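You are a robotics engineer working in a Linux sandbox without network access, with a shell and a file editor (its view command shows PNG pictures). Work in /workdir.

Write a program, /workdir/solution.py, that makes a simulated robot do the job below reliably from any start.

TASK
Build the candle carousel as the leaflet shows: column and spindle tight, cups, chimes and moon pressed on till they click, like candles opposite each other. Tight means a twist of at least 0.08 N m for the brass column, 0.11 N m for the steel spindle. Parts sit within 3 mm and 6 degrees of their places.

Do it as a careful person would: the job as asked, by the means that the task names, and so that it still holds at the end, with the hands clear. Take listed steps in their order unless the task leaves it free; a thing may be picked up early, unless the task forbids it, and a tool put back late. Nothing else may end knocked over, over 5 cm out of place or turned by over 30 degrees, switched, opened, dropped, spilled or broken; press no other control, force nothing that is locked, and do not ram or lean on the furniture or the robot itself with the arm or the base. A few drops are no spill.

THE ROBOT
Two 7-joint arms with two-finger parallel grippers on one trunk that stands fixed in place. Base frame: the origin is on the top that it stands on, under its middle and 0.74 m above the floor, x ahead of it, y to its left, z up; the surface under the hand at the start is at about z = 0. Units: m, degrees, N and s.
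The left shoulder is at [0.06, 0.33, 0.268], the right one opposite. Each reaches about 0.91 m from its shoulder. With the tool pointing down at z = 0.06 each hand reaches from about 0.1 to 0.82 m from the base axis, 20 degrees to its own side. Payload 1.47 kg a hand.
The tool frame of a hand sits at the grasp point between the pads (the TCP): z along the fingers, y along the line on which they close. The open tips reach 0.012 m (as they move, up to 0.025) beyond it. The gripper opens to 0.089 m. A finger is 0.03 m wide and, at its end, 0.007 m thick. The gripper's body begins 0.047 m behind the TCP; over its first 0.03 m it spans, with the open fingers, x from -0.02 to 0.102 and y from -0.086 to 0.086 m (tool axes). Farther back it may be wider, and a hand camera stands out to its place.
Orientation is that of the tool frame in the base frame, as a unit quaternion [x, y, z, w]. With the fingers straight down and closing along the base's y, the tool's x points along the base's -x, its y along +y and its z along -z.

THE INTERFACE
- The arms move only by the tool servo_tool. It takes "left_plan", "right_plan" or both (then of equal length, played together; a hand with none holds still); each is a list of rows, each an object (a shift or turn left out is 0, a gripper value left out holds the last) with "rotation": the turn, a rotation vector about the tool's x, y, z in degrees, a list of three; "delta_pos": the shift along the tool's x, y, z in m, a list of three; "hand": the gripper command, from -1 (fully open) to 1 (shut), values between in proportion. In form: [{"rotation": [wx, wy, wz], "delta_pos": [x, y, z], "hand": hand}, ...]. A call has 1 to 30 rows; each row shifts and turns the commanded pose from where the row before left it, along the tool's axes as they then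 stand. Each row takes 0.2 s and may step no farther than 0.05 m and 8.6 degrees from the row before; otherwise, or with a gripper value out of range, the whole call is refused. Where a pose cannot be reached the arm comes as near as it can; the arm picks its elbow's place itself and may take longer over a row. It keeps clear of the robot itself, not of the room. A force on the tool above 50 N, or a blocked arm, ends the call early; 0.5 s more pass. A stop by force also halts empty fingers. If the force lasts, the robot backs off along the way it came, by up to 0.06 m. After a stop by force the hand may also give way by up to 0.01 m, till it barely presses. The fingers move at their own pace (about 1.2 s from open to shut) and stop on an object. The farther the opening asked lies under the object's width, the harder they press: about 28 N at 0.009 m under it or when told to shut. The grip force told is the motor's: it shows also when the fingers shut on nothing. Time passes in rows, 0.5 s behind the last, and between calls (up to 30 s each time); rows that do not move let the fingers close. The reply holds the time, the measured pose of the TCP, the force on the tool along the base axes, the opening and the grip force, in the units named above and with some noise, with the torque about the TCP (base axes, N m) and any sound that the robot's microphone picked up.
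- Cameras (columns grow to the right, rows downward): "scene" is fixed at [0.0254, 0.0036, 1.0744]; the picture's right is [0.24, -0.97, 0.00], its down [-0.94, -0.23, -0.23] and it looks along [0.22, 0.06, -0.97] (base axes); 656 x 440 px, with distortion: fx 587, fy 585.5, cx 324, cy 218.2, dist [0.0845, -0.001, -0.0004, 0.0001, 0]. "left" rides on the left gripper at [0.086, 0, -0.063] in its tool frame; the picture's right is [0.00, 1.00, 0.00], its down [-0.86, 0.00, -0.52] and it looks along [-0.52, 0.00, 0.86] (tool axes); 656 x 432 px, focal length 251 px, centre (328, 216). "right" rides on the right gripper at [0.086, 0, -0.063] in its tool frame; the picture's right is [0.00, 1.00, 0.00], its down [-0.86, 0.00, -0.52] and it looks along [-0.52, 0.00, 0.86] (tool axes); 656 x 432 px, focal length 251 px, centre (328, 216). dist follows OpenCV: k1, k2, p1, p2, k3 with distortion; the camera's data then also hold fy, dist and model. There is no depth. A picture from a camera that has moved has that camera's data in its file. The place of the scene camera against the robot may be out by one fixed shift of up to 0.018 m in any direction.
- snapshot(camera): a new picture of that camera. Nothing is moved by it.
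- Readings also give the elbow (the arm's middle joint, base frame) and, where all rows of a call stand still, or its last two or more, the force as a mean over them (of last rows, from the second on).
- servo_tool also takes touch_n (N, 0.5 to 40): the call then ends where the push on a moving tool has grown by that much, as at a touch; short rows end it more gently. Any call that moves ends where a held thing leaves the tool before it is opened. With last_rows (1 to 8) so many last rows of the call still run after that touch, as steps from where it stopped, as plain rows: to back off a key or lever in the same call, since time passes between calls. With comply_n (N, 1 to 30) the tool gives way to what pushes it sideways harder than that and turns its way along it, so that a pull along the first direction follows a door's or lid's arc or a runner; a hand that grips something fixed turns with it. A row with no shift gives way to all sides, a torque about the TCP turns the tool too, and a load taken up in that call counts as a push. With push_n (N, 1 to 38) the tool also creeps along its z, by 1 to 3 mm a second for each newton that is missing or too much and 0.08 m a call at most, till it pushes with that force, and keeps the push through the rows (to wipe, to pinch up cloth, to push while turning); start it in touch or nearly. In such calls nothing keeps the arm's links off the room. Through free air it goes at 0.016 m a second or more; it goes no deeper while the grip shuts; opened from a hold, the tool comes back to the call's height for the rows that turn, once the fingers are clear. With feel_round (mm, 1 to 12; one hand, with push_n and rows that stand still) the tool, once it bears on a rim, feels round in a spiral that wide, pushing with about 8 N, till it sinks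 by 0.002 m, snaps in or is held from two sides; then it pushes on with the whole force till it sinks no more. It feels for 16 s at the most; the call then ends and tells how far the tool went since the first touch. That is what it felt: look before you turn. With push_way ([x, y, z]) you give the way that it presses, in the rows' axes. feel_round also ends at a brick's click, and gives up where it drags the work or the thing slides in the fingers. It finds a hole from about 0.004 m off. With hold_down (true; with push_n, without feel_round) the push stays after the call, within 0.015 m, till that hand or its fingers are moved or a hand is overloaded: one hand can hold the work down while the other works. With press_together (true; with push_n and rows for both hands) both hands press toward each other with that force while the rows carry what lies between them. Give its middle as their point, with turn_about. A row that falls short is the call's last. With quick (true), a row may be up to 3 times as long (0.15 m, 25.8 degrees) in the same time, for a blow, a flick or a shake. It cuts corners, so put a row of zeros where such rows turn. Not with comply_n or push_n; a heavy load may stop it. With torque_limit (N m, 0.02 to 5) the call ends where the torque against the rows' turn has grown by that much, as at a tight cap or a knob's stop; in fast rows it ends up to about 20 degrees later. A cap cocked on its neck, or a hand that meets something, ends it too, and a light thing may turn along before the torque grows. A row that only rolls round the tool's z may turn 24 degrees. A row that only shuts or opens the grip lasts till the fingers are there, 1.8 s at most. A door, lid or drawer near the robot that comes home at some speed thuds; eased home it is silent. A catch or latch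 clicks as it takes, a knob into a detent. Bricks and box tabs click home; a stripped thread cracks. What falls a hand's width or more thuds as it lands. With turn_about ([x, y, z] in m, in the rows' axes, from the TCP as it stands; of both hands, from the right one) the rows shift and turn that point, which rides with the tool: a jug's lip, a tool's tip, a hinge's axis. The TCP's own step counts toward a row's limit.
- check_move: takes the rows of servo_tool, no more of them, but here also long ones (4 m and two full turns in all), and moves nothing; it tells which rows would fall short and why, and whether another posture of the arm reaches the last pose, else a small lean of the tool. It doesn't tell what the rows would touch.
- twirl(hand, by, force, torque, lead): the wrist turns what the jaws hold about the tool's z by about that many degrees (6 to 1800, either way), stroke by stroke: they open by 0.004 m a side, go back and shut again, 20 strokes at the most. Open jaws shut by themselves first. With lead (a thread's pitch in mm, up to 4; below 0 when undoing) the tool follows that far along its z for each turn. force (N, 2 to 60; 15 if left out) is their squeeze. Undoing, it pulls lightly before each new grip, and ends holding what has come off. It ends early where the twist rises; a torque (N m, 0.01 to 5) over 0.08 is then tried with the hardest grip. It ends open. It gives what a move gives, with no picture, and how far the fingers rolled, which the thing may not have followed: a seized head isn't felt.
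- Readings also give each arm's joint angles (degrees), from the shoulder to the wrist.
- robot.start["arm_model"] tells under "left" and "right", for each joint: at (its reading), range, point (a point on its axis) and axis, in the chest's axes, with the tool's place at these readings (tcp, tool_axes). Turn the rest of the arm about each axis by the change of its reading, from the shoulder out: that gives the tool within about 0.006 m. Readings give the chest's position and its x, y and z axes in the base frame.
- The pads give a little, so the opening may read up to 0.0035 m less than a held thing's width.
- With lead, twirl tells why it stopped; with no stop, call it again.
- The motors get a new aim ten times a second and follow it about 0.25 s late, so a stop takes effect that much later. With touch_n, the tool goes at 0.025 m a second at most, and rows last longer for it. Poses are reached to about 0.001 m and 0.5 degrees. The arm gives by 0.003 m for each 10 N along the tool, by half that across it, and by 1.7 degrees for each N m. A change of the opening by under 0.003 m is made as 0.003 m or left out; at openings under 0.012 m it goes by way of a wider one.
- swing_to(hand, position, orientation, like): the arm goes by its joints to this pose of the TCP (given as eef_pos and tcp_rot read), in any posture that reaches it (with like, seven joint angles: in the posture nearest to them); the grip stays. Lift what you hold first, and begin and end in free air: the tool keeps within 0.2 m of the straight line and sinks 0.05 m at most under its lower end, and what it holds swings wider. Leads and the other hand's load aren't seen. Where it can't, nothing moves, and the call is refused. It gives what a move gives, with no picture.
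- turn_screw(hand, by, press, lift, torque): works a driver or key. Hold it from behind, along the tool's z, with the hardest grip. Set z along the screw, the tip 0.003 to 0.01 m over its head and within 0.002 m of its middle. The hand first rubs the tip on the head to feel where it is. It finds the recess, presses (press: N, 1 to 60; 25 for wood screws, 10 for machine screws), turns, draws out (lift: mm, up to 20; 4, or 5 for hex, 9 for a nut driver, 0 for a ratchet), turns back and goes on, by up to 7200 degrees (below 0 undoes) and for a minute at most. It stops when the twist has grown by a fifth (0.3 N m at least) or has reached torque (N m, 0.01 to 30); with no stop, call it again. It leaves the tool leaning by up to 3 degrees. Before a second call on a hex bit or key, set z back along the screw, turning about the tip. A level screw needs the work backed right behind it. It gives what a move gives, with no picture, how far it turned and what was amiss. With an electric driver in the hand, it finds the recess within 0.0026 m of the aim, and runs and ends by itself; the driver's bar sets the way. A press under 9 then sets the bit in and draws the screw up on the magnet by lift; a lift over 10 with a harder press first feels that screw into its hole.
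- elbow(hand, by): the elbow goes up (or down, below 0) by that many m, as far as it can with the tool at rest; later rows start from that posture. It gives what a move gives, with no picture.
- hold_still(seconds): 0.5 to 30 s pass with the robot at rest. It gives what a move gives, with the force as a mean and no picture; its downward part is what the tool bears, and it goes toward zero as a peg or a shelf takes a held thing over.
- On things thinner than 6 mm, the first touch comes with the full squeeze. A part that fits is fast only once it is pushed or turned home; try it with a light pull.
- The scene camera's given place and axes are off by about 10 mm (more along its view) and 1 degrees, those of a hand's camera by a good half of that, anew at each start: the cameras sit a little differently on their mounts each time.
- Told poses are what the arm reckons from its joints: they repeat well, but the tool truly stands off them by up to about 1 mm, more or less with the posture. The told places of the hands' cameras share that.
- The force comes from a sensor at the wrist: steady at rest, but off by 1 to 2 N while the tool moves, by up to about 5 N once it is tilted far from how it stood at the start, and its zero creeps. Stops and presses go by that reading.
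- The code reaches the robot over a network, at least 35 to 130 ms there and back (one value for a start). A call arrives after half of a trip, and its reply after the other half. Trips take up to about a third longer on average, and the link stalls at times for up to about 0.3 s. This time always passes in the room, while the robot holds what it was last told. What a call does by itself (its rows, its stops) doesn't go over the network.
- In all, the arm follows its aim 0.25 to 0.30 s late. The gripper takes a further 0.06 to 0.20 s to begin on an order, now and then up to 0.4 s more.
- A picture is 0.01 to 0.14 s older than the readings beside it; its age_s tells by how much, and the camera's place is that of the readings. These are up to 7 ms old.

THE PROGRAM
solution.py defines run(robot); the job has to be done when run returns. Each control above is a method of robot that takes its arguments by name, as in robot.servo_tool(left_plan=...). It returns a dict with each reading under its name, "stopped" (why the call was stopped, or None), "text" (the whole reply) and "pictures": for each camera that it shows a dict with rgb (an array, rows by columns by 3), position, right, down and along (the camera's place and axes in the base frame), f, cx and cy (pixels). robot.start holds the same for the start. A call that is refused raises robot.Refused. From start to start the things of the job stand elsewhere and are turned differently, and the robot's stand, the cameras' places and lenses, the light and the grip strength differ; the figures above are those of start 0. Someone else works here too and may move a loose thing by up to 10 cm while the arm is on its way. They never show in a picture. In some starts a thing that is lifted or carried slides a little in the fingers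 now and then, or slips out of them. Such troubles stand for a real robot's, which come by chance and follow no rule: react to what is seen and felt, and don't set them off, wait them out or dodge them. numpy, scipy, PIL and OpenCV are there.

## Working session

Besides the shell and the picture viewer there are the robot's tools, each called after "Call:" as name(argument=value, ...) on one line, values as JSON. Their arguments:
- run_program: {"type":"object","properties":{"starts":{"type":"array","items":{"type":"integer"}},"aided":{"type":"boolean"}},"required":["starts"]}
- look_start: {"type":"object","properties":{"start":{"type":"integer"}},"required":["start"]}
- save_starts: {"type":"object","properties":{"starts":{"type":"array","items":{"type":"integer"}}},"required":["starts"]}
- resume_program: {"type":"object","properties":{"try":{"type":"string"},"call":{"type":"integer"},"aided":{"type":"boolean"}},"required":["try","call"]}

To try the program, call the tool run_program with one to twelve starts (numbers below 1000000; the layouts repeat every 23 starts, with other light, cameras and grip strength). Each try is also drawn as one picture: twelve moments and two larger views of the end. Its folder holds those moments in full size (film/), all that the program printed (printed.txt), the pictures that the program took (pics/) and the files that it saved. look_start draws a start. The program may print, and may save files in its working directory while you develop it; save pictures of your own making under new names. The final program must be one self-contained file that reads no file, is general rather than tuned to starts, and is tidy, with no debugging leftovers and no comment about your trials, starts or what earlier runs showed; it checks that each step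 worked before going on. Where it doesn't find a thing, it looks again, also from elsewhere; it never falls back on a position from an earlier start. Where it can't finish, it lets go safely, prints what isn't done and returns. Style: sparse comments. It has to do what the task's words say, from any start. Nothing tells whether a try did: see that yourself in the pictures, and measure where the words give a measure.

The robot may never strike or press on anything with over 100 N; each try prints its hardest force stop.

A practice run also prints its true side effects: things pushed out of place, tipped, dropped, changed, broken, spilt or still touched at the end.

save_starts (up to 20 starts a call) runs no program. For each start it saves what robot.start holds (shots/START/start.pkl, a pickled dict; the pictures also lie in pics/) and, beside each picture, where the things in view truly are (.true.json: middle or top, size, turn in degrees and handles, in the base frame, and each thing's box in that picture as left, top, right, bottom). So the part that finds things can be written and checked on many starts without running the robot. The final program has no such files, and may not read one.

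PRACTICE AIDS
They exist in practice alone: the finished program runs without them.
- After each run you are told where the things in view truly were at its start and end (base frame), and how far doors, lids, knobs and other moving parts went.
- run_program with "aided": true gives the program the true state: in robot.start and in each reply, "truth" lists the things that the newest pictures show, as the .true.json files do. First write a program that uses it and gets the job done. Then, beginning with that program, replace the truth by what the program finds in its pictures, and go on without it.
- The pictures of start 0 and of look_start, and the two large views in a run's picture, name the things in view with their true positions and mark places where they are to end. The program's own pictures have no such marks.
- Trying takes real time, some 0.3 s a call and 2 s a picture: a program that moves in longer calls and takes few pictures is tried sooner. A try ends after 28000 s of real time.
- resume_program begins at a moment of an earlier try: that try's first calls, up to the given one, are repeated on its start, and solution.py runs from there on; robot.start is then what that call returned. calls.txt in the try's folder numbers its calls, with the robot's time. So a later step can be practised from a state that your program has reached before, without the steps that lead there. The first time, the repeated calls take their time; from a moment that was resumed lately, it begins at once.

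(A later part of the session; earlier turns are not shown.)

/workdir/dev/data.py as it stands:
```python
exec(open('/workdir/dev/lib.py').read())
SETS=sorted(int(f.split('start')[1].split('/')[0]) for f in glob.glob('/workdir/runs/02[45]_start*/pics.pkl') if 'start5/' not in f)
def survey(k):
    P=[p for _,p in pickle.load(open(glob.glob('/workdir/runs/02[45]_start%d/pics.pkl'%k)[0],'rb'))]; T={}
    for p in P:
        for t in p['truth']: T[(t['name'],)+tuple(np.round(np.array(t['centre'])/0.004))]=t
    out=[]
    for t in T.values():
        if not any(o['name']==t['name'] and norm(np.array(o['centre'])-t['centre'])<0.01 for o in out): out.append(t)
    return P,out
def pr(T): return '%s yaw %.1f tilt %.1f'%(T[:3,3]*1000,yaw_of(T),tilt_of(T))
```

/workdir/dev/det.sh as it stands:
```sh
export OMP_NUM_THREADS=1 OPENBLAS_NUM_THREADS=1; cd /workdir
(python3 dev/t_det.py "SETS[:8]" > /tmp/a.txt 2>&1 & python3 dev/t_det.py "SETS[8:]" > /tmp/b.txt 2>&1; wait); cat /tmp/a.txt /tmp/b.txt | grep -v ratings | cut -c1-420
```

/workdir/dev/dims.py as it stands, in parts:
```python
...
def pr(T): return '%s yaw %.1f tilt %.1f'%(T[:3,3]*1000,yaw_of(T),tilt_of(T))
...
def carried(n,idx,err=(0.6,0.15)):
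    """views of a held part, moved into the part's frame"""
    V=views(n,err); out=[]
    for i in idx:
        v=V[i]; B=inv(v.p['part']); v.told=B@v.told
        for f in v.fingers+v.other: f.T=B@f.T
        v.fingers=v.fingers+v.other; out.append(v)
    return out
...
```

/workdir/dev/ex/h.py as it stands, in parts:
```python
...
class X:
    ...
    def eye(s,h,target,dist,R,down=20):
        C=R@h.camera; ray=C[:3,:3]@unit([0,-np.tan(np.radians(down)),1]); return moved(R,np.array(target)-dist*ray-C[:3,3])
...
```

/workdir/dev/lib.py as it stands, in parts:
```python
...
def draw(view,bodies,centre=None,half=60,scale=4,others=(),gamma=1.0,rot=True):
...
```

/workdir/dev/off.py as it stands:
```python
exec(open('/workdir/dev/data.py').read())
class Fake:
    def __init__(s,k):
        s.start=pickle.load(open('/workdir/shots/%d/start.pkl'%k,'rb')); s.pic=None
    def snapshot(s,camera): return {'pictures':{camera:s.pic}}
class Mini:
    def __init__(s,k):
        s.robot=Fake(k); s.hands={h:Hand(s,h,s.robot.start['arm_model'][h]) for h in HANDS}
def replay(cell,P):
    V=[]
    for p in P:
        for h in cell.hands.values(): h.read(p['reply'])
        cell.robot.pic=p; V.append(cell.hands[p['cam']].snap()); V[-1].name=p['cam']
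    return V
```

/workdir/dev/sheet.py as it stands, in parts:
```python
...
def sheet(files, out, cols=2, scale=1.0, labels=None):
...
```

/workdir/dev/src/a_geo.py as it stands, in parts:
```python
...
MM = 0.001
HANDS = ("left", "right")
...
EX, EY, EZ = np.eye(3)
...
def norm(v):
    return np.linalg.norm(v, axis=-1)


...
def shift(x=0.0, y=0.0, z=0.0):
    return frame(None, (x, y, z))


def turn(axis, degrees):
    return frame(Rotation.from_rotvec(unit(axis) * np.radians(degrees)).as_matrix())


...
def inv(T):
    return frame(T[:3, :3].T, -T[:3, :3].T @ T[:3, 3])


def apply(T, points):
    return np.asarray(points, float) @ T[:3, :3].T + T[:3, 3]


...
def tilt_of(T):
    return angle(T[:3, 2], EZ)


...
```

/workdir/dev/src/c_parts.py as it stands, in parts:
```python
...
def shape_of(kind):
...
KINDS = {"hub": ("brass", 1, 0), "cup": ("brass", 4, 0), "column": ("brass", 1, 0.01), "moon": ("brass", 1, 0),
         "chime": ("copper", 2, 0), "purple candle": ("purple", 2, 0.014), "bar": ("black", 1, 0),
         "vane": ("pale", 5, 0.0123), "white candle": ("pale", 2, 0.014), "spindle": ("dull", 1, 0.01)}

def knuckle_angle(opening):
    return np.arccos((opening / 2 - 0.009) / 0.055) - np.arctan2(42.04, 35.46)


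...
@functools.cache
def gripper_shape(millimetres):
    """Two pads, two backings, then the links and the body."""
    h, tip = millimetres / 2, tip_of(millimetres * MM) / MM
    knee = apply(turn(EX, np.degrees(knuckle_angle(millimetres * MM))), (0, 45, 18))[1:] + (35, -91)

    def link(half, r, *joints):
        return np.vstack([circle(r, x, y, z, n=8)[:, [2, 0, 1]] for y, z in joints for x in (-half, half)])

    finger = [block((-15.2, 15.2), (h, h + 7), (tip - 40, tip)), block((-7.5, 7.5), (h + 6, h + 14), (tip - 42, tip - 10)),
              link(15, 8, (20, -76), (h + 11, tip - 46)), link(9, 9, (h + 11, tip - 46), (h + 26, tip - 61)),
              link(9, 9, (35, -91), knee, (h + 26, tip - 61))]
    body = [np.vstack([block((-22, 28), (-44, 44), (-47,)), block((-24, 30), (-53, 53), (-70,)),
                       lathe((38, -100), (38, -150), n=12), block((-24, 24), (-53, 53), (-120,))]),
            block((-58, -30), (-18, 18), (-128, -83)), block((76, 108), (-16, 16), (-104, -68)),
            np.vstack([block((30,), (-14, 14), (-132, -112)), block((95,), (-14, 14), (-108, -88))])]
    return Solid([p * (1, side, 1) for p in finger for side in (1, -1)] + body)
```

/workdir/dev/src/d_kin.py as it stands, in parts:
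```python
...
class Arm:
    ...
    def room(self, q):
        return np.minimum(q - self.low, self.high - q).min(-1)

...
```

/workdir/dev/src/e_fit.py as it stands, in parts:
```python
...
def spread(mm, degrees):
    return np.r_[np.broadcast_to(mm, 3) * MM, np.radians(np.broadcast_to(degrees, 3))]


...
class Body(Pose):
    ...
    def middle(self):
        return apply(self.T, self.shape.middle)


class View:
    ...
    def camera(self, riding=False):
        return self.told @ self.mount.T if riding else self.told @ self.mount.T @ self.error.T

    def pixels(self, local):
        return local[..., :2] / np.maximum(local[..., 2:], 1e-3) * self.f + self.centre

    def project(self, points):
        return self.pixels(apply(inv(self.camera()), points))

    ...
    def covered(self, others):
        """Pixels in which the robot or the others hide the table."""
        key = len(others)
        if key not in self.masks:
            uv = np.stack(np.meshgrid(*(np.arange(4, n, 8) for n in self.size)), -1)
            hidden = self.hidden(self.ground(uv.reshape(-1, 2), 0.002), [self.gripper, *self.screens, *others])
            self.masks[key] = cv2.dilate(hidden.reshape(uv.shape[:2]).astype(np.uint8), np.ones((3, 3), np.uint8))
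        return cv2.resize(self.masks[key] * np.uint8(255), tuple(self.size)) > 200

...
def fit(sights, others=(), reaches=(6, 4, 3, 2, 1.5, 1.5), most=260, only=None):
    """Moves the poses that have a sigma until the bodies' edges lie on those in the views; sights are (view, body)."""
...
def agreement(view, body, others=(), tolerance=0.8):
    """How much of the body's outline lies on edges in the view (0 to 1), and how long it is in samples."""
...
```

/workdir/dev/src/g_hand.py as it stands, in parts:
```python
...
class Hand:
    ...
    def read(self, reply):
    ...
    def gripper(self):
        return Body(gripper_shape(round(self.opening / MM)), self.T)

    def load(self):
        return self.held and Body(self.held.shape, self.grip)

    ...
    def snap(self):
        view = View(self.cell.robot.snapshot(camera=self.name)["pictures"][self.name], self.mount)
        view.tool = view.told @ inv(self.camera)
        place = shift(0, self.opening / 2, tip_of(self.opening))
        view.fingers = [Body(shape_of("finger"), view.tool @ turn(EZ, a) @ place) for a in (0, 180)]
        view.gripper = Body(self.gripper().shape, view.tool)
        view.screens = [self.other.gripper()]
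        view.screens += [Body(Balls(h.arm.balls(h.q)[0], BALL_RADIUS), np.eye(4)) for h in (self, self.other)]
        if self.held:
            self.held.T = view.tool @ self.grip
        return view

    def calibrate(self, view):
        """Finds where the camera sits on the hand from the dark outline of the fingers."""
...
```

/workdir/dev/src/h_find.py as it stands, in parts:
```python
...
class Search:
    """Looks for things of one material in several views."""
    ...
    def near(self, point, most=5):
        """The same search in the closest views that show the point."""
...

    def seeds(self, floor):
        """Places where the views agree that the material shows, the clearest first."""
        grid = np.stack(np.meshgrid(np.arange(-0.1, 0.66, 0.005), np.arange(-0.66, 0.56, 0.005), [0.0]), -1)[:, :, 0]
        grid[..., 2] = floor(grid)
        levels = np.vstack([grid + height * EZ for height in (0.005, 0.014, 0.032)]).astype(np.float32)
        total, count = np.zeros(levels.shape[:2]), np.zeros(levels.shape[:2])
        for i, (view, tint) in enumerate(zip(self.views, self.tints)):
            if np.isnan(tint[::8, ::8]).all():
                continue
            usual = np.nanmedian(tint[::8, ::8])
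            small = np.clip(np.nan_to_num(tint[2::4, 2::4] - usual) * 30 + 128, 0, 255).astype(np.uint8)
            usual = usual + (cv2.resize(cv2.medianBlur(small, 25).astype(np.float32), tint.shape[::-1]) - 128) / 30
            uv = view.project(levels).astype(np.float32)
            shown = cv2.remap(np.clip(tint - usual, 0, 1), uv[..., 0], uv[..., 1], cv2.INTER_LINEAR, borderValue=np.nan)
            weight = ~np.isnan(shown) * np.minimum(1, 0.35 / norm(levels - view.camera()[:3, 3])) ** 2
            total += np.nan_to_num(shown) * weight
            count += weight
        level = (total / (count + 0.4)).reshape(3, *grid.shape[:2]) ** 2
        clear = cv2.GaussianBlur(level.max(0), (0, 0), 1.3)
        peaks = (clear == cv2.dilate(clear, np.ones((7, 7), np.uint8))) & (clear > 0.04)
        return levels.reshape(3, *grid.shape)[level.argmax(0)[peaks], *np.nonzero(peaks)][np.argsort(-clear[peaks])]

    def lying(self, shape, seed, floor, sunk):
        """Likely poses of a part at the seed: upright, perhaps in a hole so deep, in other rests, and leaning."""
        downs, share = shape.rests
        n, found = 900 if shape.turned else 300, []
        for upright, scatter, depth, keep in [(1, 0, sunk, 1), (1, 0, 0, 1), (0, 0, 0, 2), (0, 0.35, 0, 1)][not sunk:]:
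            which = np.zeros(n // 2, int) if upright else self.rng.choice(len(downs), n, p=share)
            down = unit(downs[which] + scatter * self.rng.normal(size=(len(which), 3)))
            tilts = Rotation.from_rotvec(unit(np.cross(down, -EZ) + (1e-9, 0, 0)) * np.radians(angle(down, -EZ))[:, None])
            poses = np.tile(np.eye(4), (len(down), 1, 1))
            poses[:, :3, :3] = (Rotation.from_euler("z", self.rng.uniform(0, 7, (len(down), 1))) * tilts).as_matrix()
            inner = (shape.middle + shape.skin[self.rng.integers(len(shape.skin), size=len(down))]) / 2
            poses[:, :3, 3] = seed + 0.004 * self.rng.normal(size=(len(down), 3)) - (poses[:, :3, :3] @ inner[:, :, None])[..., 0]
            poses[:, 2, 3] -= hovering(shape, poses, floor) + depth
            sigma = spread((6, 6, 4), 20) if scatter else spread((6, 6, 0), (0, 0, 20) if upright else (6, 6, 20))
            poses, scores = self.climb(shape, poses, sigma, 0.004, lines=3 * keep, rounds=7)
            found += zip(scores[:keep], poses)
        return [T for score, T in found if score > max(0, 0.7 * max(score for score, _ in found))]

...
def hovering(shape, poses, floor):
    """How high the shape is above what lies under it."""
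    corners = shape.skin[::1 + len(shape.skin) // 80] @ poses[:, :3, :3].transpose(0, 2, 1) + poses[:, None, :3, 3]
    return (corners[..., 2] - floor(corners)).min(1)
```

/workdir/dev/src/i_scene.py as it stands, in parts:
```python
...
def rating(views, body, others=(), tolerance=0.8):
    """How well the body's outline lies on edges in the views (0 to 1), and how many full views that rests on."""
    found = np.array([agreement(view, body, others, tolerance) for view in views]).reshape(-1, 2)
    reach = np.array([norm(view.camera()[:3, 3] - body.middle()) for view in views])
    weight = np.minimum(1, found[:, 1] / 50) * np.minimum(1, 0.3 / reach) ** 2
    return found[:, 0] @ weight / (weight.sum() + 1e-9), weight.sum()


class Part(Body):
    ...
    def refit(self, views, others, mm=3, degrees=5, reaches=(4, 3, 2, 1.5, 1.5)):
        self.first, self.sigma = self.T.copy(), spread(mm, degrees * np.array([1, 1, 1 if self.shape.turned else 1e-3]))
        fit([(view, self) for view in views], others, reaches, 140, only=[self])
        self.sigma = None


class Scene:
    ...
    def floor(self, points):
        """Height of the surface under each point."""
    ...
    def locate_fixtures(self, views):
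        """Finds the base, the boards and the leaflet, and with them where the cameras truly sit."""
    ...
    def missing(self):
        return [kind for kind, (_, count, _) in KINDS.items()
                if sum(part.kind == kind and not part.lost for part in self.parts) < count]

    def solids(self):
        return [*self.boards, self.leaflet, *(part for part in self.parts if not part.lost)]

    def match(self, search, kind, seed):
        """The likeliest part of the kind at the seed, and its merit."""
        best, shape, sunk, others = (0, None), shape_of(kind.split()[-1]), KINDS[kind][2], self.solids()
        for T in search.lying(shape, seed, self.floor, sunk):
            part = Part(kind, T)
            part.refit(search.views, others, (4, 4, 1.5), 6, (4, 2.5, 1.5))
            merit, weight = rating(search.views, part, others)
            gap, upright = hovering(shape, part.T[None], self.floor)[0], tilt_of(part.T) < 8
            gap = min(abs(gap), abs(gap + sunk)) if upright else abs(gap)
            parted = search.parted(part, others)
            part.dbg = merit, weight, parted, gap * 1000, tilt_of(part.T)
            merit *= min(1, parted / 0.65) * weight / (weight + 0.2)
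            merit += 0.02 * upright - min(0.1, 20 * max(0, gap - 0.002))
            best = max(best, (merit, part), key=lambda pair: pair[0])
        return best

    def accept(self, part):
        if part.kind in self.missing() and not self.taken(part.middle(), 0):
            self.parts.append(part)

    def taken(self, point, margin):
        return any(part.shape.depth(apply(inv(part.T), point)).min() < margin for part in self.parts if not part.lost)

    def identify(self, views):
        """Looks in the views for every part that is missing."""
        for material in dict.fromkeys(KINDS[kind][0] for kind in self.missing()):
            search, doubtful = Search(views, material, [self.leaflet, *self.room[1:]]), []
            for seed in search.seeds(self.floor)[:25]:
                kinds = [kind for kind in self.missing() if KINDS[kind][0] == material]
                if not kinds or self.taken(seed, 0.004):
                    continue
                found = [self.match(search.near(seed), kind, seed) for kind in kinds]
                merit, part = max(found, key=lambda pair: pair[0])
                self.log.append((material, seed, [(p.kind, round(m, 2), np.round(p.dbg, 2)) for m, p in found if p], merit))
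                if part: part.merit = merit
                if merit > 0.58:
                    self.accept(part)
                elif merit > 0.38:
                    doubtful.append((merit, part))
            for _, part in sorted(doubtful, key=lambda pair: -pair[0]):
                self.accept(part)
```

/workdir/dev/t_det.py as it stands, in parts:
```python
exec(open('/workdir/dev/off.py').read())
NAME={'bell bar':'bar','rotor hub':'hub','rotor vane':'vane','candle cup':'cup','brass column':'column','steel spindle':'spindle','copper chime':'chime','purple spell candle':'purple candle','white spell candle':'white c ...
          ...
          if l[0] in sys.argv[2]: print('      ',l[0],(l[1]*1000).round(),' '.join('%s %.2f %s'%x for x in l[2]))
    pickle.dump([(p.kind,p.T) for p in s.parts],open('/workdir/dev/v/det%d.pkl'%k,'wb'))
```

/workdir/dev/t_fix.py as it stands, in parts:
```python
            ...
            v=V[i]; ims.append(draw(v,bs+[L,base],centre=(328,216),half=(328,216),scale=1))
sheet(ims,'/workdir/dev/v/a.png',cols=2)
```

```bash
cd /workdir && export OMP_NUM_THREADS=1; python3 dev/t_det.py "[2]" pale | cut -c1-200 | head -24; python3 dev/t_det.py "[17]" brass,black | cut -c1-260 | tail -n +3| head -30; cat > dev/vdet.py <<'E'
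exec(open('/workdir/dev/off.py').read())
ims=[]
for k,at in eval(sys.argv[1]):
    c=Mini(k); P,T=survey(k); V=replay(c,P); s=Scene()
    for h in HANDS: c.hands[h].calibrate([v for v in V if v.name==h][0])
    s.locate_fixtures(V); at=np.array(at)/1000
    parts=[Part(n,T) for n,T in pickle.load(open('/workdir/dev/v/det%d.pkl'%k,'rb'))]
    vs=Search(V,'pale',[s.leaflet]).near(at).views
    for v in (vs+vs[-1:]*5)[:5]: ims.append(draw(v,parts,centre=v.project(at),half=48,scale=4,others=s.boards))
sheet(ims,'/workdir/dev/v/a.png',cols=5)
E
python3 dev/vdet.py "[(2,(314,285,54)),(17,(470,-222,27)),(17,(430,111,58)),(17,(418,-423,20))]"
```

```text
2 base [ 0.39 -0.88] yaw 0.3 ratings [0.91 0.91 0.87 0.86] wall 512 (0.69) t 2.5
2 t 13.4 missing ['white candle'] MISS white candle [314. 285.  54.]|MISS white candle [454. 292.  54.] minmerit [(0.67, 'spindle'), (0.72, 'cup')] reject 0.56
       pale [ 420. -440.   32.] vane 0.76 [0.79 2.73 0.89 0.05 2.47] white candle 0.23 [ 0.34  2.87  0.48  0.73 89.21]
       pale [ 300. -440.   23.] vane 0.77 [0.8  2.74 0.87 0.08 2.23] white candle 0.19 [ 0.23  2.9   0.59  1.65 92.5 ]
       pale [275. -75.  28.] vane 0.23 [0.3  4.7  0.47 1.8  2.  ] white candle 0.16 [ 0.23  4.89  0.46  0.25 90.82]
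       pale [ 360. -435.   32.] vane 0.76 [0.81 2.28 0.88 0.2  2.82] white candle 0.21 [ 0.28  2.25  0.54  1.43 97.31]
       pale [ 475. -430.   32.] vane 0.74 [0.79 1.87 0.88 0.05 2.87] white candle 0.25 [  0.34   2.03   0.63   4.77 108.54]
       pale [ 120. -465.   14.] vane 0.56 [ 0.62  2.    0.78  1.33 93.28] white candle 0.37 [ 0.46  2.25  0.56  1.17 13.73]
       pale [125. 310.   5.] vane 0.23 [  0.31   2.07   0.61   3.98 136.16] white candle 0.08 [ 0.26  2.16  0.46  6.62 78.34]
       pale [390. -60.  19.] vane 0.18 [0.3  4.57 0.35 0.12 2.18] white candle 0.11 [ 0.24  4.59  0.47  4.88 94.04]
       pale [ 105. -495.   14.] vane 0.73 [ 0.8   2.    0.94  1.59 86.64] white candle 0.32 [ 0.36  1.97  0.75  0.07 91.17]
       pale [ -75. -100.    5.] white candle 0.27 [0.38 1.47 0.54 3.   5.04]
       pale [ -40. -185.   32.] white candle 0.35 [ 0.42  1.45  0.63  2.4  47.07]
       pale [ 120. -315.    5.] white candle 0.18 [0.23 4.46 0.53 2.14 8.8 ]
       pale [ -75. -345.   14.] white candle 0.27 [  0.34   1.59   0.59   2.   110.15]
       pale [ 150. -590.   32.] white candle 0.33 [ 0.39  1.31  0.69  2.24 89.39]
       pale [ 195. -600.   32.] white candle 0.34 [ 0.41  1.39  0.77  3.02 84.75]
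       pale [ -70. -130.   32.] white candle 0.18 [ 0.35  1.13  0.6   9.88 50.88]
       pale [ -70. -235.   32.] white candle 0.24 [ 0.42  1.21  0.62  9.   47.03]
       pale [  80. -270.    5.] white candle 0.07 [ 0.23  1.83  0.53  9.09 36.37]
       pale [ -30. -305.   32.] white candle 0.14 [  0.26   1.13   0.62   5.41 115.86]
       pale [-60. 280.  32.] white candle 0.14 [ 0.38  1.18  0.46  6.31 94.7 ]
       pale [460. 515.   5.] white candle 0.23 [ 0.29  1.62  0.66  3.57 90.77]
       pale [-45. -90.  14.] white candle 0.17 [ 0.25  1.88  0.51  2.61 35.71]
       brass [465. 190.  32.] hub 0.05 [ 0.23  4.27  0.41  6.66 52.35] cup 0.77 [0.79 4.26 0.89 0.97 0.57] column 0.21 [0.29 4.61 0.44 1.15 4.08] moon 0.38 [0.43 4.44 0.59 0.78 9.75]
       brass [255. 190.  32.] hub 0.12 [  0.24   4.8    0.34   1.84 116.43] cup 0.74 [0.75 4.78 0.79 0.54 1.31] column 0.25 [ 0.36  4.56  0.47  1.93 21.87] moon 0.36 [0.37 4.76 0.62 0.71 3.48]
       brass [320. 195.  50.] cup 0.76 [0.77 5.   0.66 0.18 1.61] column 0.20 [0.3  5.   0.41 0.42 0.74] moon 0.37 [0.4  5.   0.6  1.48 7.22]
       brass [395. 190.  50.] cup 0.74 [0.75 4.78 0.69 0.35 1.76] column 0.25 [ 0.37  5.    0.46  1.25 21.82] moon 0.33 [0.38 4.88 0.54 0.56 6.78]
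       brass [430. 110.  32.] hub 0.15 [ 0.27  4.61  0.47  4.11 90.48] column 0.60 [0.6  4.86 0.72 1.69 1.09] moon 0.34 [0.34 4.7  0.65 2.11 7.58]
       brass [ 465. -210.    5.] hub 0.46 [ 0.59  0.76  0.64  0.97 38.86] moon 0.50 [ 0.61  0.9   0.74  1.91 86.45]
       brass [ 375. -285.   23.] moon 0.65 [ 0.86  0.61  0.74  0.61 99.82]
       brass [-80. 230.  32.] hub 0.13 [ 0.36  0.39  0.63  7.68 82.38]
       brass [345. -70.  19.] 
       brass [370. -70.  28.] 
       brass [430. -80.  19.] 
       brass [290. -80.  19.] 
       brass [ 365. -150.   19.] 
       black [410. -95.  19.] 
       black [ 360. -135.   19.] 
       black [ 190. -235.   14.] bar 0.50 [ 0.59  1.12  0.84  2.13 38.18]
       black [315. -20.  14.] bar 0.11 [  0.29   3.78   0.5   19.27 143.08]
       black [355.  -5.  14.] bar 0.11 [ 0.28  4.    0.51 11.44 45.23]
       black [300. -90.  19.] bar 0.11 [ 0.27  2.7   0.39  3.85 10.92]
       black [-100.   90.   32.] bar 0.10 [ 0.22  0.73  0.43  2.99 36.02]
       black [-55. 140.  14.] bar 0.20 [ 0.32  0.92  0.58  3.66 56.21]
       black [-30. 230.  32.] bar 0.13 [ 0.26  0.52  0.47  2.34 96.  ]
       black [-30. 140.  32.] bar 0.11 [ 0.28  0.94  0.5   5.61 29.36]
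       black [-70. 170.  32.] 
       black [125. 330.   5.] bar 0.02 [  0.15   1.79   0.17   2.96 145.88]
       black [275. 515.   5.] bar 0.21 [ 0.32  1.53  0.54  3.51 48.02]
       black [-25. 110.  32.] 
       black [385. 515.   5.] bar 0.17 [  0.26   1.2    0.51   0.11 138.42]
       black [200. 515.   5.] bar 0.15 [0.21 1.51 0.46 1.69 4.51]
       black [415. 515.   5.] bar 0.18 [  0.27   1.11   0.52   2.03 138.3 ]
```

View /workdir/dev/v/a.png

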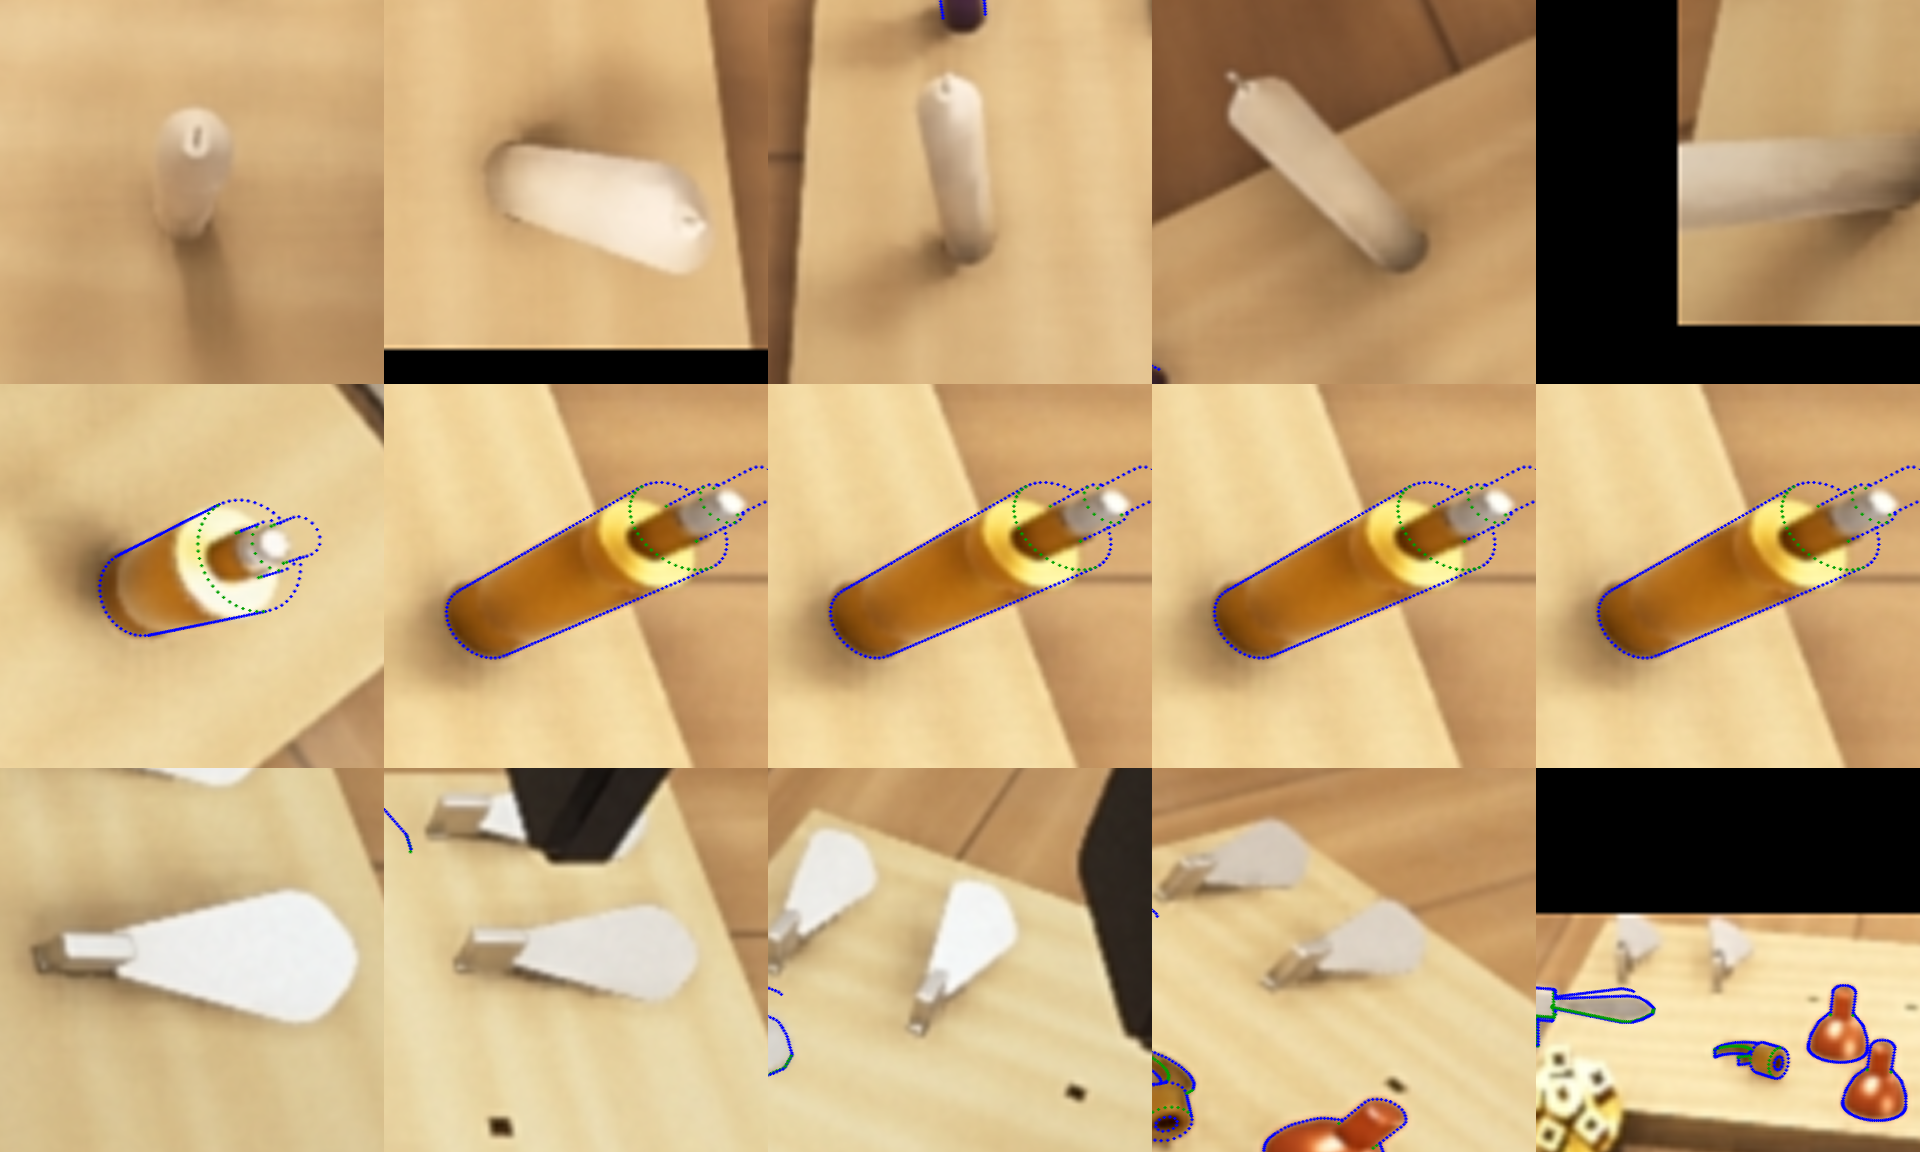

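```bash
cd /workdir && cat > dev/t_m.py <<'E'
exec(open('/workdir/dev/off.py').read())
k=17
c=Mini(k); P,T=survey(k); V=replay(c,P); s=Scene()
for h in HANDS: c.hands[h].calibrate([v for v in V if v.name==h][0])
s.locate_fixtures(V); ims=[]
for v in V[:9]:
    im=v.rgb[:,:,::-1].astype(np.uint8).copy(); im[v.covered([s.leaflet,*s.room[1:]])]//=3; ims.append(cv2.resize(im[::-1,::-1],None,fx=.6,fy=.6))
sheet(ims,'/workdir/dev/v/a.png',cols=3)
E
python3 dev/t_m.py
```

```text
(no output)
```

View /workdir/dev/v/a.png

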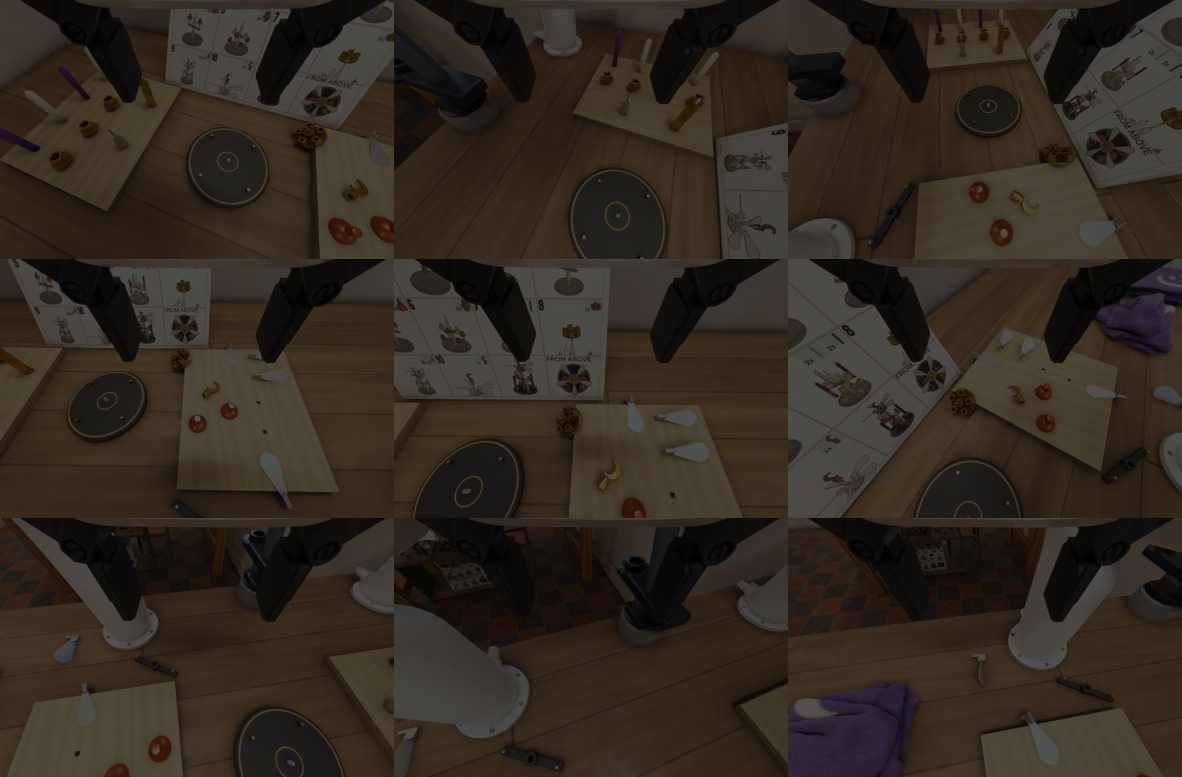

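```bash
cd /workdir && python3 - <<'E'
p='/workdir/dev/src/c_parts.py'; s=open(p).read()
s=s.replace("def gripper_shape(millimetres):","def gripper_shape(millimetres, camera=True):").replace("for side in (1, -1)] + body)","for side in (1, -1)] + body[:4 if camera else 2])")
s=s.replace('''

def knuckle_angle''','''# Parts that look much the same when turned over about this height.
FLIP_LEVEL = {"vane": 0.00675, "cup": 0.013, "white candle": 0.049, "purple candle": 0.049}


def knuckle_angle''')
open(p,'w').write(s)
p='/workdir/dev/src/g_hand.py'; s=open(p).read()
s=s.replace("view.gripper = Body(self.gripper().shape, view.tool)","view.gripper = Body(gripper_shape(round(self.opening / MM), camera=False), view.tool)")
open(p,'w').write(s)
p='/workdir/dev/src/e_fit.py'; s=open(p).read()
s=s.replace("key = len(others)","key = tuple(others)")
open(p,'w').write(s)
p='/workdir/dev/src/h_find.py'; s=open(p).read()
a=s.index("    def seeds"); b=s.index("    def lying")
s=s[:a]+'''    def seeds(self, floor, xs, ys):
        """Places in the area where the views agree that the material shows, the clearest first."""
        grid = np.stack(np.meshgrid(np.arange(*xs, 0.005), np.arange(*ys, 0.005), [0.0]), -1)[:, :, 0]
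        grid[..., 2] = floor(grid)
        heights = np.array([0.005, 0.014, 0.03, 0.055])
        points = np.vstack([grid + height * EZ for height in heights]).astype(np.float32)
        total, count = np.zeros(points.shape[:2]), np.zeros(points.shape[:2])
        for view, tint in zip(self.views, self.tints):
            if np.isnan(tint[::8, ::8]).all():
                continue
            usual = np.nanmedian(tint[::8, ::8])
            small = np.clip(np.nan_to_num(tint[2::4, 2::4] - usual) * 30 + 128, 0, 255).astype(np.uint8)
            usual = usual + (cv2.resize(cv2.medianBlur(small, 25).astype(np.float32), tint.shape[::-1]) - 128) / 30
            local = apply(inv(view.camera()), points)
            uv = view.pixels(local).astype(np.float32)
            shown = cv2.remap(np.clip(tint - usual, 0.1, 0.8), uv[..., 0], uv[..., 1], cv2.INTER_LINEAR, borderValue=np.nan)
            weight = ~np.isnan(shown) * np.minimum(1, 0.35 / norm(local)) ** 2
            total += np.nan_to_num(np.log(10 * shown)) * weight
            count += weight
        levels = np.array([cv2.GaussianBlur(level ** 3, (0, 0), 1.0) for level in np.split(total / (count + 0.7), 4)])
        clear = levels.max(0)
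        peaks = (clear == cv2.dilate(clear, np.ones((7, 7), np.uint8))) & (clear > 0.25)
        return (grid[peaks] + heights[levels.argmax(0)[peaks], None] * EZ)[np.argsort(-clear[peaks])]

'''+s[b:]
s=s.replace("max(0, 0.7 * max(score","max(0, 0.55 * max(score")
open(p,'w').write(s)
p='/workdir/dev/src/i_scene.py'; s=open(p).read()
a=s.index("    def match"); b=s.index("    def accept")
s=s[:a]+'''    def judge(self, search, kind, T):
        """A part of the kind fitted to the views from T, with its merit."""
        part, others = Part(kind, T), self.solids()
        part.refit(search.views, others, (4, 4, 2), 6, (4, 2.5, 1.5))
        merit, weight = rating(search.views, part, others)
        gap, upright = hovering(part.shape, part.T[None], self.floor)[0], tilt_of(part.T) < 8
        gap = min(abs(gap), abs(gap + KINDS[kind][2])) if upright else abs(gap)
        parted = search.parted(part, others)
        part.dbg = merit, weight, parted, gap * 1000, tilt_of(part.T)
        part.merit = merit * min(1, parted / 0.65) * weight / (weight + 0.2)
        part.merit += 0.02 * upright - min(0.1, 20 * max(0, gap - 0.002))
        return part

    def match(self, search, kind, seed):
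        """The likeliest parts of the kind at the seed."""
        poses = search.lying(shape_of(kind.split()[-1]), seed, self.floor, KINDS[kind][2])
        found = sorted((self.judge(search, kind, T) for T in poses), key=lambda part: -part.merit)[:1]
        if found and found[0].merit > 0.33 and kind in FLIP_LEVEL:
            found.append(self.judge(search, kind, found[0].T @ shift(z=2 * FLIP_LEVEL[kind]) @ turn(EX, 180)))
        return found

'''+s[b:]
s=s[:s.index("    def identify")]+'''    def identify(self, views):
        """Looks in the views for every part that is missing."""
        for material in dict.fromkeys(KINDS[kind][0] for kind in self.missing()):
            search, doubtful = Search(views, material, [self.leaflet, self.wall, *self.room[1:]]), []
            for seed in search.seeds(self.floor, (-0.03, 0.66), (-0.6, self.wall.shape.corners[:, 1].min()))[:25]:
                kinds = [kind for kind in self.missing() if KINDS[kind][0] == material]
                if not kinds or self.taken(seed, 0.004):
                    continue
                found = [part for kind in kinds for part in self.match(search.near(seed), kind, seed)]
                self.log.append((material, seed, [(p.kind, round(p.merit, 2), np.round(p.dbg, 2)) for p in found], max([p.merit for p in found], default=0)))
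                for part in sorted(found, key=lambda part: -part.merit)[:1]:
                    if part.merit > 0.6:
                        self.accept(part)
                    elif part.merit > 0.38:
                        doubtful.append(part)
            for part in sorted(doubtful, key=lambda part: -part.merit):
                self.accept(part)
'''
open(p,'w').write(s)
E
bash dev/det.sh
```

```text
0 t 18.5 missing [] MISS vane [ 468. -306.   10.]|cup d[ 0.  -0.3 -4.3] tilt 176/0 m0.66|extra column [380. 261.  65.] tilt 0 m0.58|extra vane [  71. -189.    9.] tilt 85 m0.69|extra spindle [270. 261.  42.] tilt 1 m0.54 minmerit [(0.54, 'spindle'), (0.58, 'column')] reject 0.42
1 t 18.5 missing [] vane d[-1.9 -3.8 -9.3] tilt 5/90 m0.49 minmerit [(0.49, 'vane'), (0.66, 'moon')] reject 0.38
2 t 11.7 missing [] cup d[ 0.6 -1.  -3.8] tilt 178/0 m0.73 minmerit [(0.66, 'spindle'), (0.7, 'white candle')] reject 0.37
3 t 17.5 missing ['vane', 'spindle'] MISS vane [ 171. -332.   10.] minmerit [(0.72, 'hub'), (0.72, 'moon')] reject 0.35
4 t 19.5 missing ['vane'] bar d[ 3.1  1.8 -1.5] tilt 31/15 m0.50|MISS vane [  18. -204.   10.]|purple candle d[ 0.1 -1.1 13.8] tilt 0/0 m0.73 minmerit [(0.5, 'bar'), (0.6, 'spindle')] reject 0.42
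6 t 19.5 missing ['spindle'] extra moon [ 511. -257.   19.] tilt 41 m0.47 minmerit [(0.47, 'moon'), (0.6, 'vane')] reject 0.36
7 t 19.5 missing ['vane'] MISS vane [  64. -195.   10.]|cup d[-0.6  0.1 -4.7] tilt 176/0 m0.61|column d[-0.4  0.3  7.3] tilt 0/0 m0.59|extra spindle [270. 261.  42.] tilt 1 m0.49 minmerit [(0.49, 'spindle'), (0.59, 'column')] reject 0.37
10 t 13.0 missing []  minmerit [(0.7, 'spindle'), (0.72, 'white candle')] reject 0.66
13 t 17.6 missing [] MISS white candle [465. 216.  54.]|bar d[ 3.9 -0.2  0.2] tilt 6/90 m0.41|extra white candle [ 457. -525.   11.] tilt 89 m0.59 minmerit [(0.41, 'bar'), (0.59, 'vane')] reject 0.57
14 t 17.8 missing [] column d[-0.2 -0.3  7.8] tilt 0/0 m0.56|extra moon [ 467. -235.   21.] tilt 46 m0.48 minmerit [(0.48, 'moon'), (0.56, 'column')] reject 0.34
16 t 19.8 missing ['white candle'] MISS white candle [407. 434.  54.]|vane d[-1.8  0.4 -0.5] tilt 84/90 m0.56 minmerit [(0.56, 'vane'), (0.66, 'spindle')] reject 0.68
17 t 12.7 missing []  minmerit [(0.72, 'vane'), (0.72, 'vane')] reject 0.49
19 t 12.1 missing [] MISS vane [ 520. -374.    6.]|extra vane [ 208. -362.   13.] tilt 29 m0.73 minmerit [(0.63, 'moon'), (0.64, 'spindle')] reject 0.58
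20 t 13.5 missing [] extra moon [ 489. -329.   29.] tilt 75 m0.54 minmerit [(0.54, 'moon'), (0.7, 'vane')] reject 0.31
22 t 14.6 missing [] extra spindle [ 431. -150.   53.] tilt 4 m0.45 minmerit [(0.45, 'spindle'), (0.75, 'cup')] reject 0.70
```

```bash
cd /workdir && sed -n 62,123p dev/dims.py | cut -c1-260; ls runs
```

```text
    for k in range(5):
        T=turn(EZ,72*k); ps.append(apply(T,block((sr-so,sr+so),(-so,so),(d-1,sh)))); ms.append((apply(T,square(si,sh,sr)),EZ,0))
    return Shape(ps,ms)
def mk_chime(R=17,z0=1,r1=16,z1=6,r2=12.5,z2=12,r3=6,z3=17,kr=6,H=30,c=1):
    return Shape([lathe((R,0),(R,z0),(r1,z1),(r2,z2),(r3,z3),n=32),lathe((kr,z3-2),(kr,H-c),(kr-c,H))])
def mk_bar(L=49,w=5.5,h=7,R=8.5,H=12,hr=4,px=43,pr_=2,ph=19,z0=0):
    return Shape([block((-L,L),(-w,w),(z0,h)),rod(R,0,H)]+[rod(pr_,h-1,ph,x=x,n=10) for x in (-px,px)],[(circle(hr,H,n=16),EZ,0),(circle(hr,0,n=16),-EZ,0)])
def mk_moon(r=7,h=17,cx=0,cz=29,R=12,ix=5,iz=31,ir=10,t=1.5,hr=2.8):
    d=np.hypot(ix-cx,iz-cz); mid=np.arctan2(iz-cz,ix-cx); a=np.arccos((R*R+d*d-ir*ir)/(2*R*d)); b=np.arccos((R*R-d*d-ir*ir)/(2*ir*d))
    A=mid+np.linspace(a,2*np.pi-a,13); B=mid+np.linspace(b,2*np.pi-b,13)
    O=np.c_[cx+R*np.cos(A),cz+R*np.sin(A)]; I=np.c_[ix+ir*np.cos(B),iz+ir*np.sin(B)]
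    ps=[rod(r,0,h)]+[np.array([(x,y,z) for x,z in (O[k],O[k+1],I[k],I[k+1]) for y in (-t,t)]) for k in range(12)]
    return Shape(ps,[(circle(hr,0,n=12),-EZ,0)])
def mk_vane(pg=3,pl=14,b0=-3,b1=13,bw=4,bh=14,pitch=28,zc=7,w0=4.5,x1=52,w1=13.5,x2=60,w2=13.5,x3=67,w3=9,x4=71,w4=3,t=0.6):
    out=[(b1-1,w0),(x1,w1),(x2,w2),(x3,w3),(x4,w4)]
    blade=apply(shift(0,0,zc)@turn(EX,pitch),[(x,s*w,z) for x,w in out for s in (-1,1) for z in (-t,t)])
    return Shape([block((-pg,pg),(-pg,pg),(-pl,1)),block((b0,b1),(-bw,bw),(0,bh)),blade])
def load(run,hand='right',mount=None):
    P=[p for n,p in pickle.load(open(run+'/pics.pkl','rb'))]; S=mk_finger(); V=[View(p,mount) for p in P]
    for v,p in zip(V,P): add_fingers(v,p['cam'],p['reply'][p['cam']+'_opening'],S); v.error.sigma=spread(0.3,0.08)
    return V
def mk_hub(R=25,d0=2,d=5,sr=19,so=5.8,si=3.3,sh=18,br=8.5,bh=24,pr_=2.5,ph=34,b0=21,nr=7):
    ps=[rod(R,d0,d,n=48),rod(nr,0,b0+1),rod(br,b0,bh),rod(pr_,bh-1,ph,n=12)]; ms=[]
    for k in range(5):
        T=turn(EZ,72*k); ps.append(apply(T,block((sr-so,sr+so),(-so,so),(d-1,sh)))); ms.append((apply(T,square(si,sh,sr)),EZ,0))
    return Shape(ps,ms)
def mk_column(r=9,H=75,nr=3.8,nh=87,sr=3,sh=99):
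    return Shape([rod(r,0,H),rod(nr,H-1,nh,n=16),lathe((sr,nh-1),(sr,sh-1),(sr-1,sh),n=16)])
def mk_spindle(r=8,H=40,ch=50,nr=2.3,sh=72):
    return Shape([lathe((r,0),(r,H),(nr,ch)),rod(nr,ch-1,sh,n=12)])
def mk_cup(sr=7,d0=11,d1=13.5,R=16,r=9.5,H=28,hr=7):
    return Shape([rod(sr,0,d0+1),rod(R,d0,d1,n=32),rod(r,d1-1,H)],[(circle(hr,H,n=24),EZ,0)])
def mk_candle(r=6.5,H=94,tr=2,th=100):
    return Shape([lathe((r,0),(r,H),(tr,th))],spacing=1.6)
def board(x0,x1,y0,y1): return Body(Shape([block((x0,x1),(y0,y1),(0,18))],spacing=8),np.eye(4))
MOUNT={'right':twist(np.r_[-4.09,-2.4,-8.64,0.42,8.84,-1.61]*MM),'left':twist(np.r_[6.25,-0.44,4.59,6.4,7.9,2.3]*MM)}
MT={h:Pose(MOUNT[h]) for h in HANDS}
def views(n,err=(0.3,0.08)):
    P=[p for _,p in pickle.load(open(glob.glob('/workdir/runs/%03d_*/pics.pkl'%n)[0],'rb'))]; V=[]
    for p in P:
        h=p['cam']; v=View(p,MT[h]); v.p=p; add_fingers(v,h,p['reply'][h+'_opening'],shape_of('finger')); v.tool=v.told@inv(NOM[h]); v.error.sigma=spread(*err) if err else None
        o=OTHER[h]; To=toolT(p['reply'],o); op=p['reply'][o+'_opening']
        v.other=[Body(shape_of('finger'),To@turn(EZ,a)@shift(0,op/2,tip_z(op))) for a in (0,180)]; V.append(v)
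    return V
def state(n): return {k:Body(shape_of(k.rstrip('0123456789')),T,s) for k,(T,s) in pickle.load(open(glob.glob('/workdir/runs/%03d_*/state.pkl'%n)[0],'rb'))[0].items()}
def carried(n,idx,err=(0.6,0.15)):
    """views of a held part, moved into the part's frame"""
    V=views(n,err); out=[]
    for i in idx:
        v=V[i]; B=inv(v.p['part']); v.told=B@v.told
        for f in v.fingers+v.other: f.T=B@f.T
        v.fingers=v.fingers+v.other; out.append(v)
    return out
def mk_vane(pg=2.8,py=2.8,pl=14,b0=-2.1,b1=14.1,bw=3,bh=14,pitch=24.7,zc=7.5,w0=5.2,x1=52,w1=15,x2=60,w2=15.3,x3=67,w3=9.2,x4=71.1,w4=3,t=0.6):
    out=[(12.5,w0),(x1,w1),(x2,w2),(x3,w3),(x4,w4)]
    blade=apply(shift(0,0,zc)@turn(EX,pitch),[(x,s*w,z) for x,w in out for s in (-1,1) for z in (-t,t)])
    return Shape([block((-pg,pg),(-py,py),(-pl,1)),block((b0,b1),(-bw,bw),(0,bh)),blade])
def mk_hub(R=26.1,d0=3.7,d=6.4,sr=18.9,so=6,si=3.3,sh=18.8,br=9,bh=21.2,pr_=3,ph=33.5,hr=2.5):
    ps=[rod(R,d0,d,n=48),rod(br,0,bh),rod(pr_,bh-1,ph,n=12)]; ms=[(circle(hr,0,n=12),-EZ,-1)]
    for k in range(5):
        T=turn(EZ,72*k); ps.append(apply(T,block((sr-so,sr+so),(-so,so),(d-1,sh)))); ms.append((apply(T,square(si,sh,sr)),EZ,-1))
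    return Shape(ps,ms)
002_start1
004_start0
005_start0
006_start0
007_start0
008_start0
009_start0
010_start0
011_start0
012_start0
013_start0
014_start0
015_start0
016_start0
017_start0
018_start0
019_start0
020_start0
021_start0
022_start0
023_start0
024_start0
024_start1
024_start2
024_start3
025_start10
025_start13
025_start14
025_start16
025_start17
025_start19
025_start20
025_start22
025_start4
025_start5
025_start6
025_start7
```

```bash
cd /workdir && cat > dev/t_p.py <<'E'
exec(open('/workdir/dev/dims.py').read())
ims=[]
for n,idx,kind in ((14,(0,2,4),'spindle'),(15,(10,12,14),'chime'),(19,(6,8,10),'cup')):
    V=carried(n,idx); b=Body(shape_of(kind),np.eye(4),spread(2,(2,2,0.01)))
    fit([(v,b) for v in V]); print(kind,pr(b.T),[round(agreement(v,b)[0],2) for v in V])
    for v in V:
        ims.append(draw(v,[b],half=(40,50),scale=4,gamma=0.8)); 
        c=v.project(b.middle()); ims.append(draw(v,[],centre=c,half=(40,50),scale=4,gamma=0.8))
sheet(ims,'/workdir/dev/v/a.png',cols=6)
E
python3 dev/t_p.py
```

```text
spindle [ 0.7   0.4  -0.71] yaw 0.0 tilt 0.4 [0.79, 0.67, 0.89]
chime [-1.82 -1.23  2.31] yaw -0.0 tilt 1.4 [0.8, 0.84, 0.78]
cup [ 0.64  0.7  -1.38] yaw -0.0 tilt 0.4 [0.65, 0.77, 0.76]
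```

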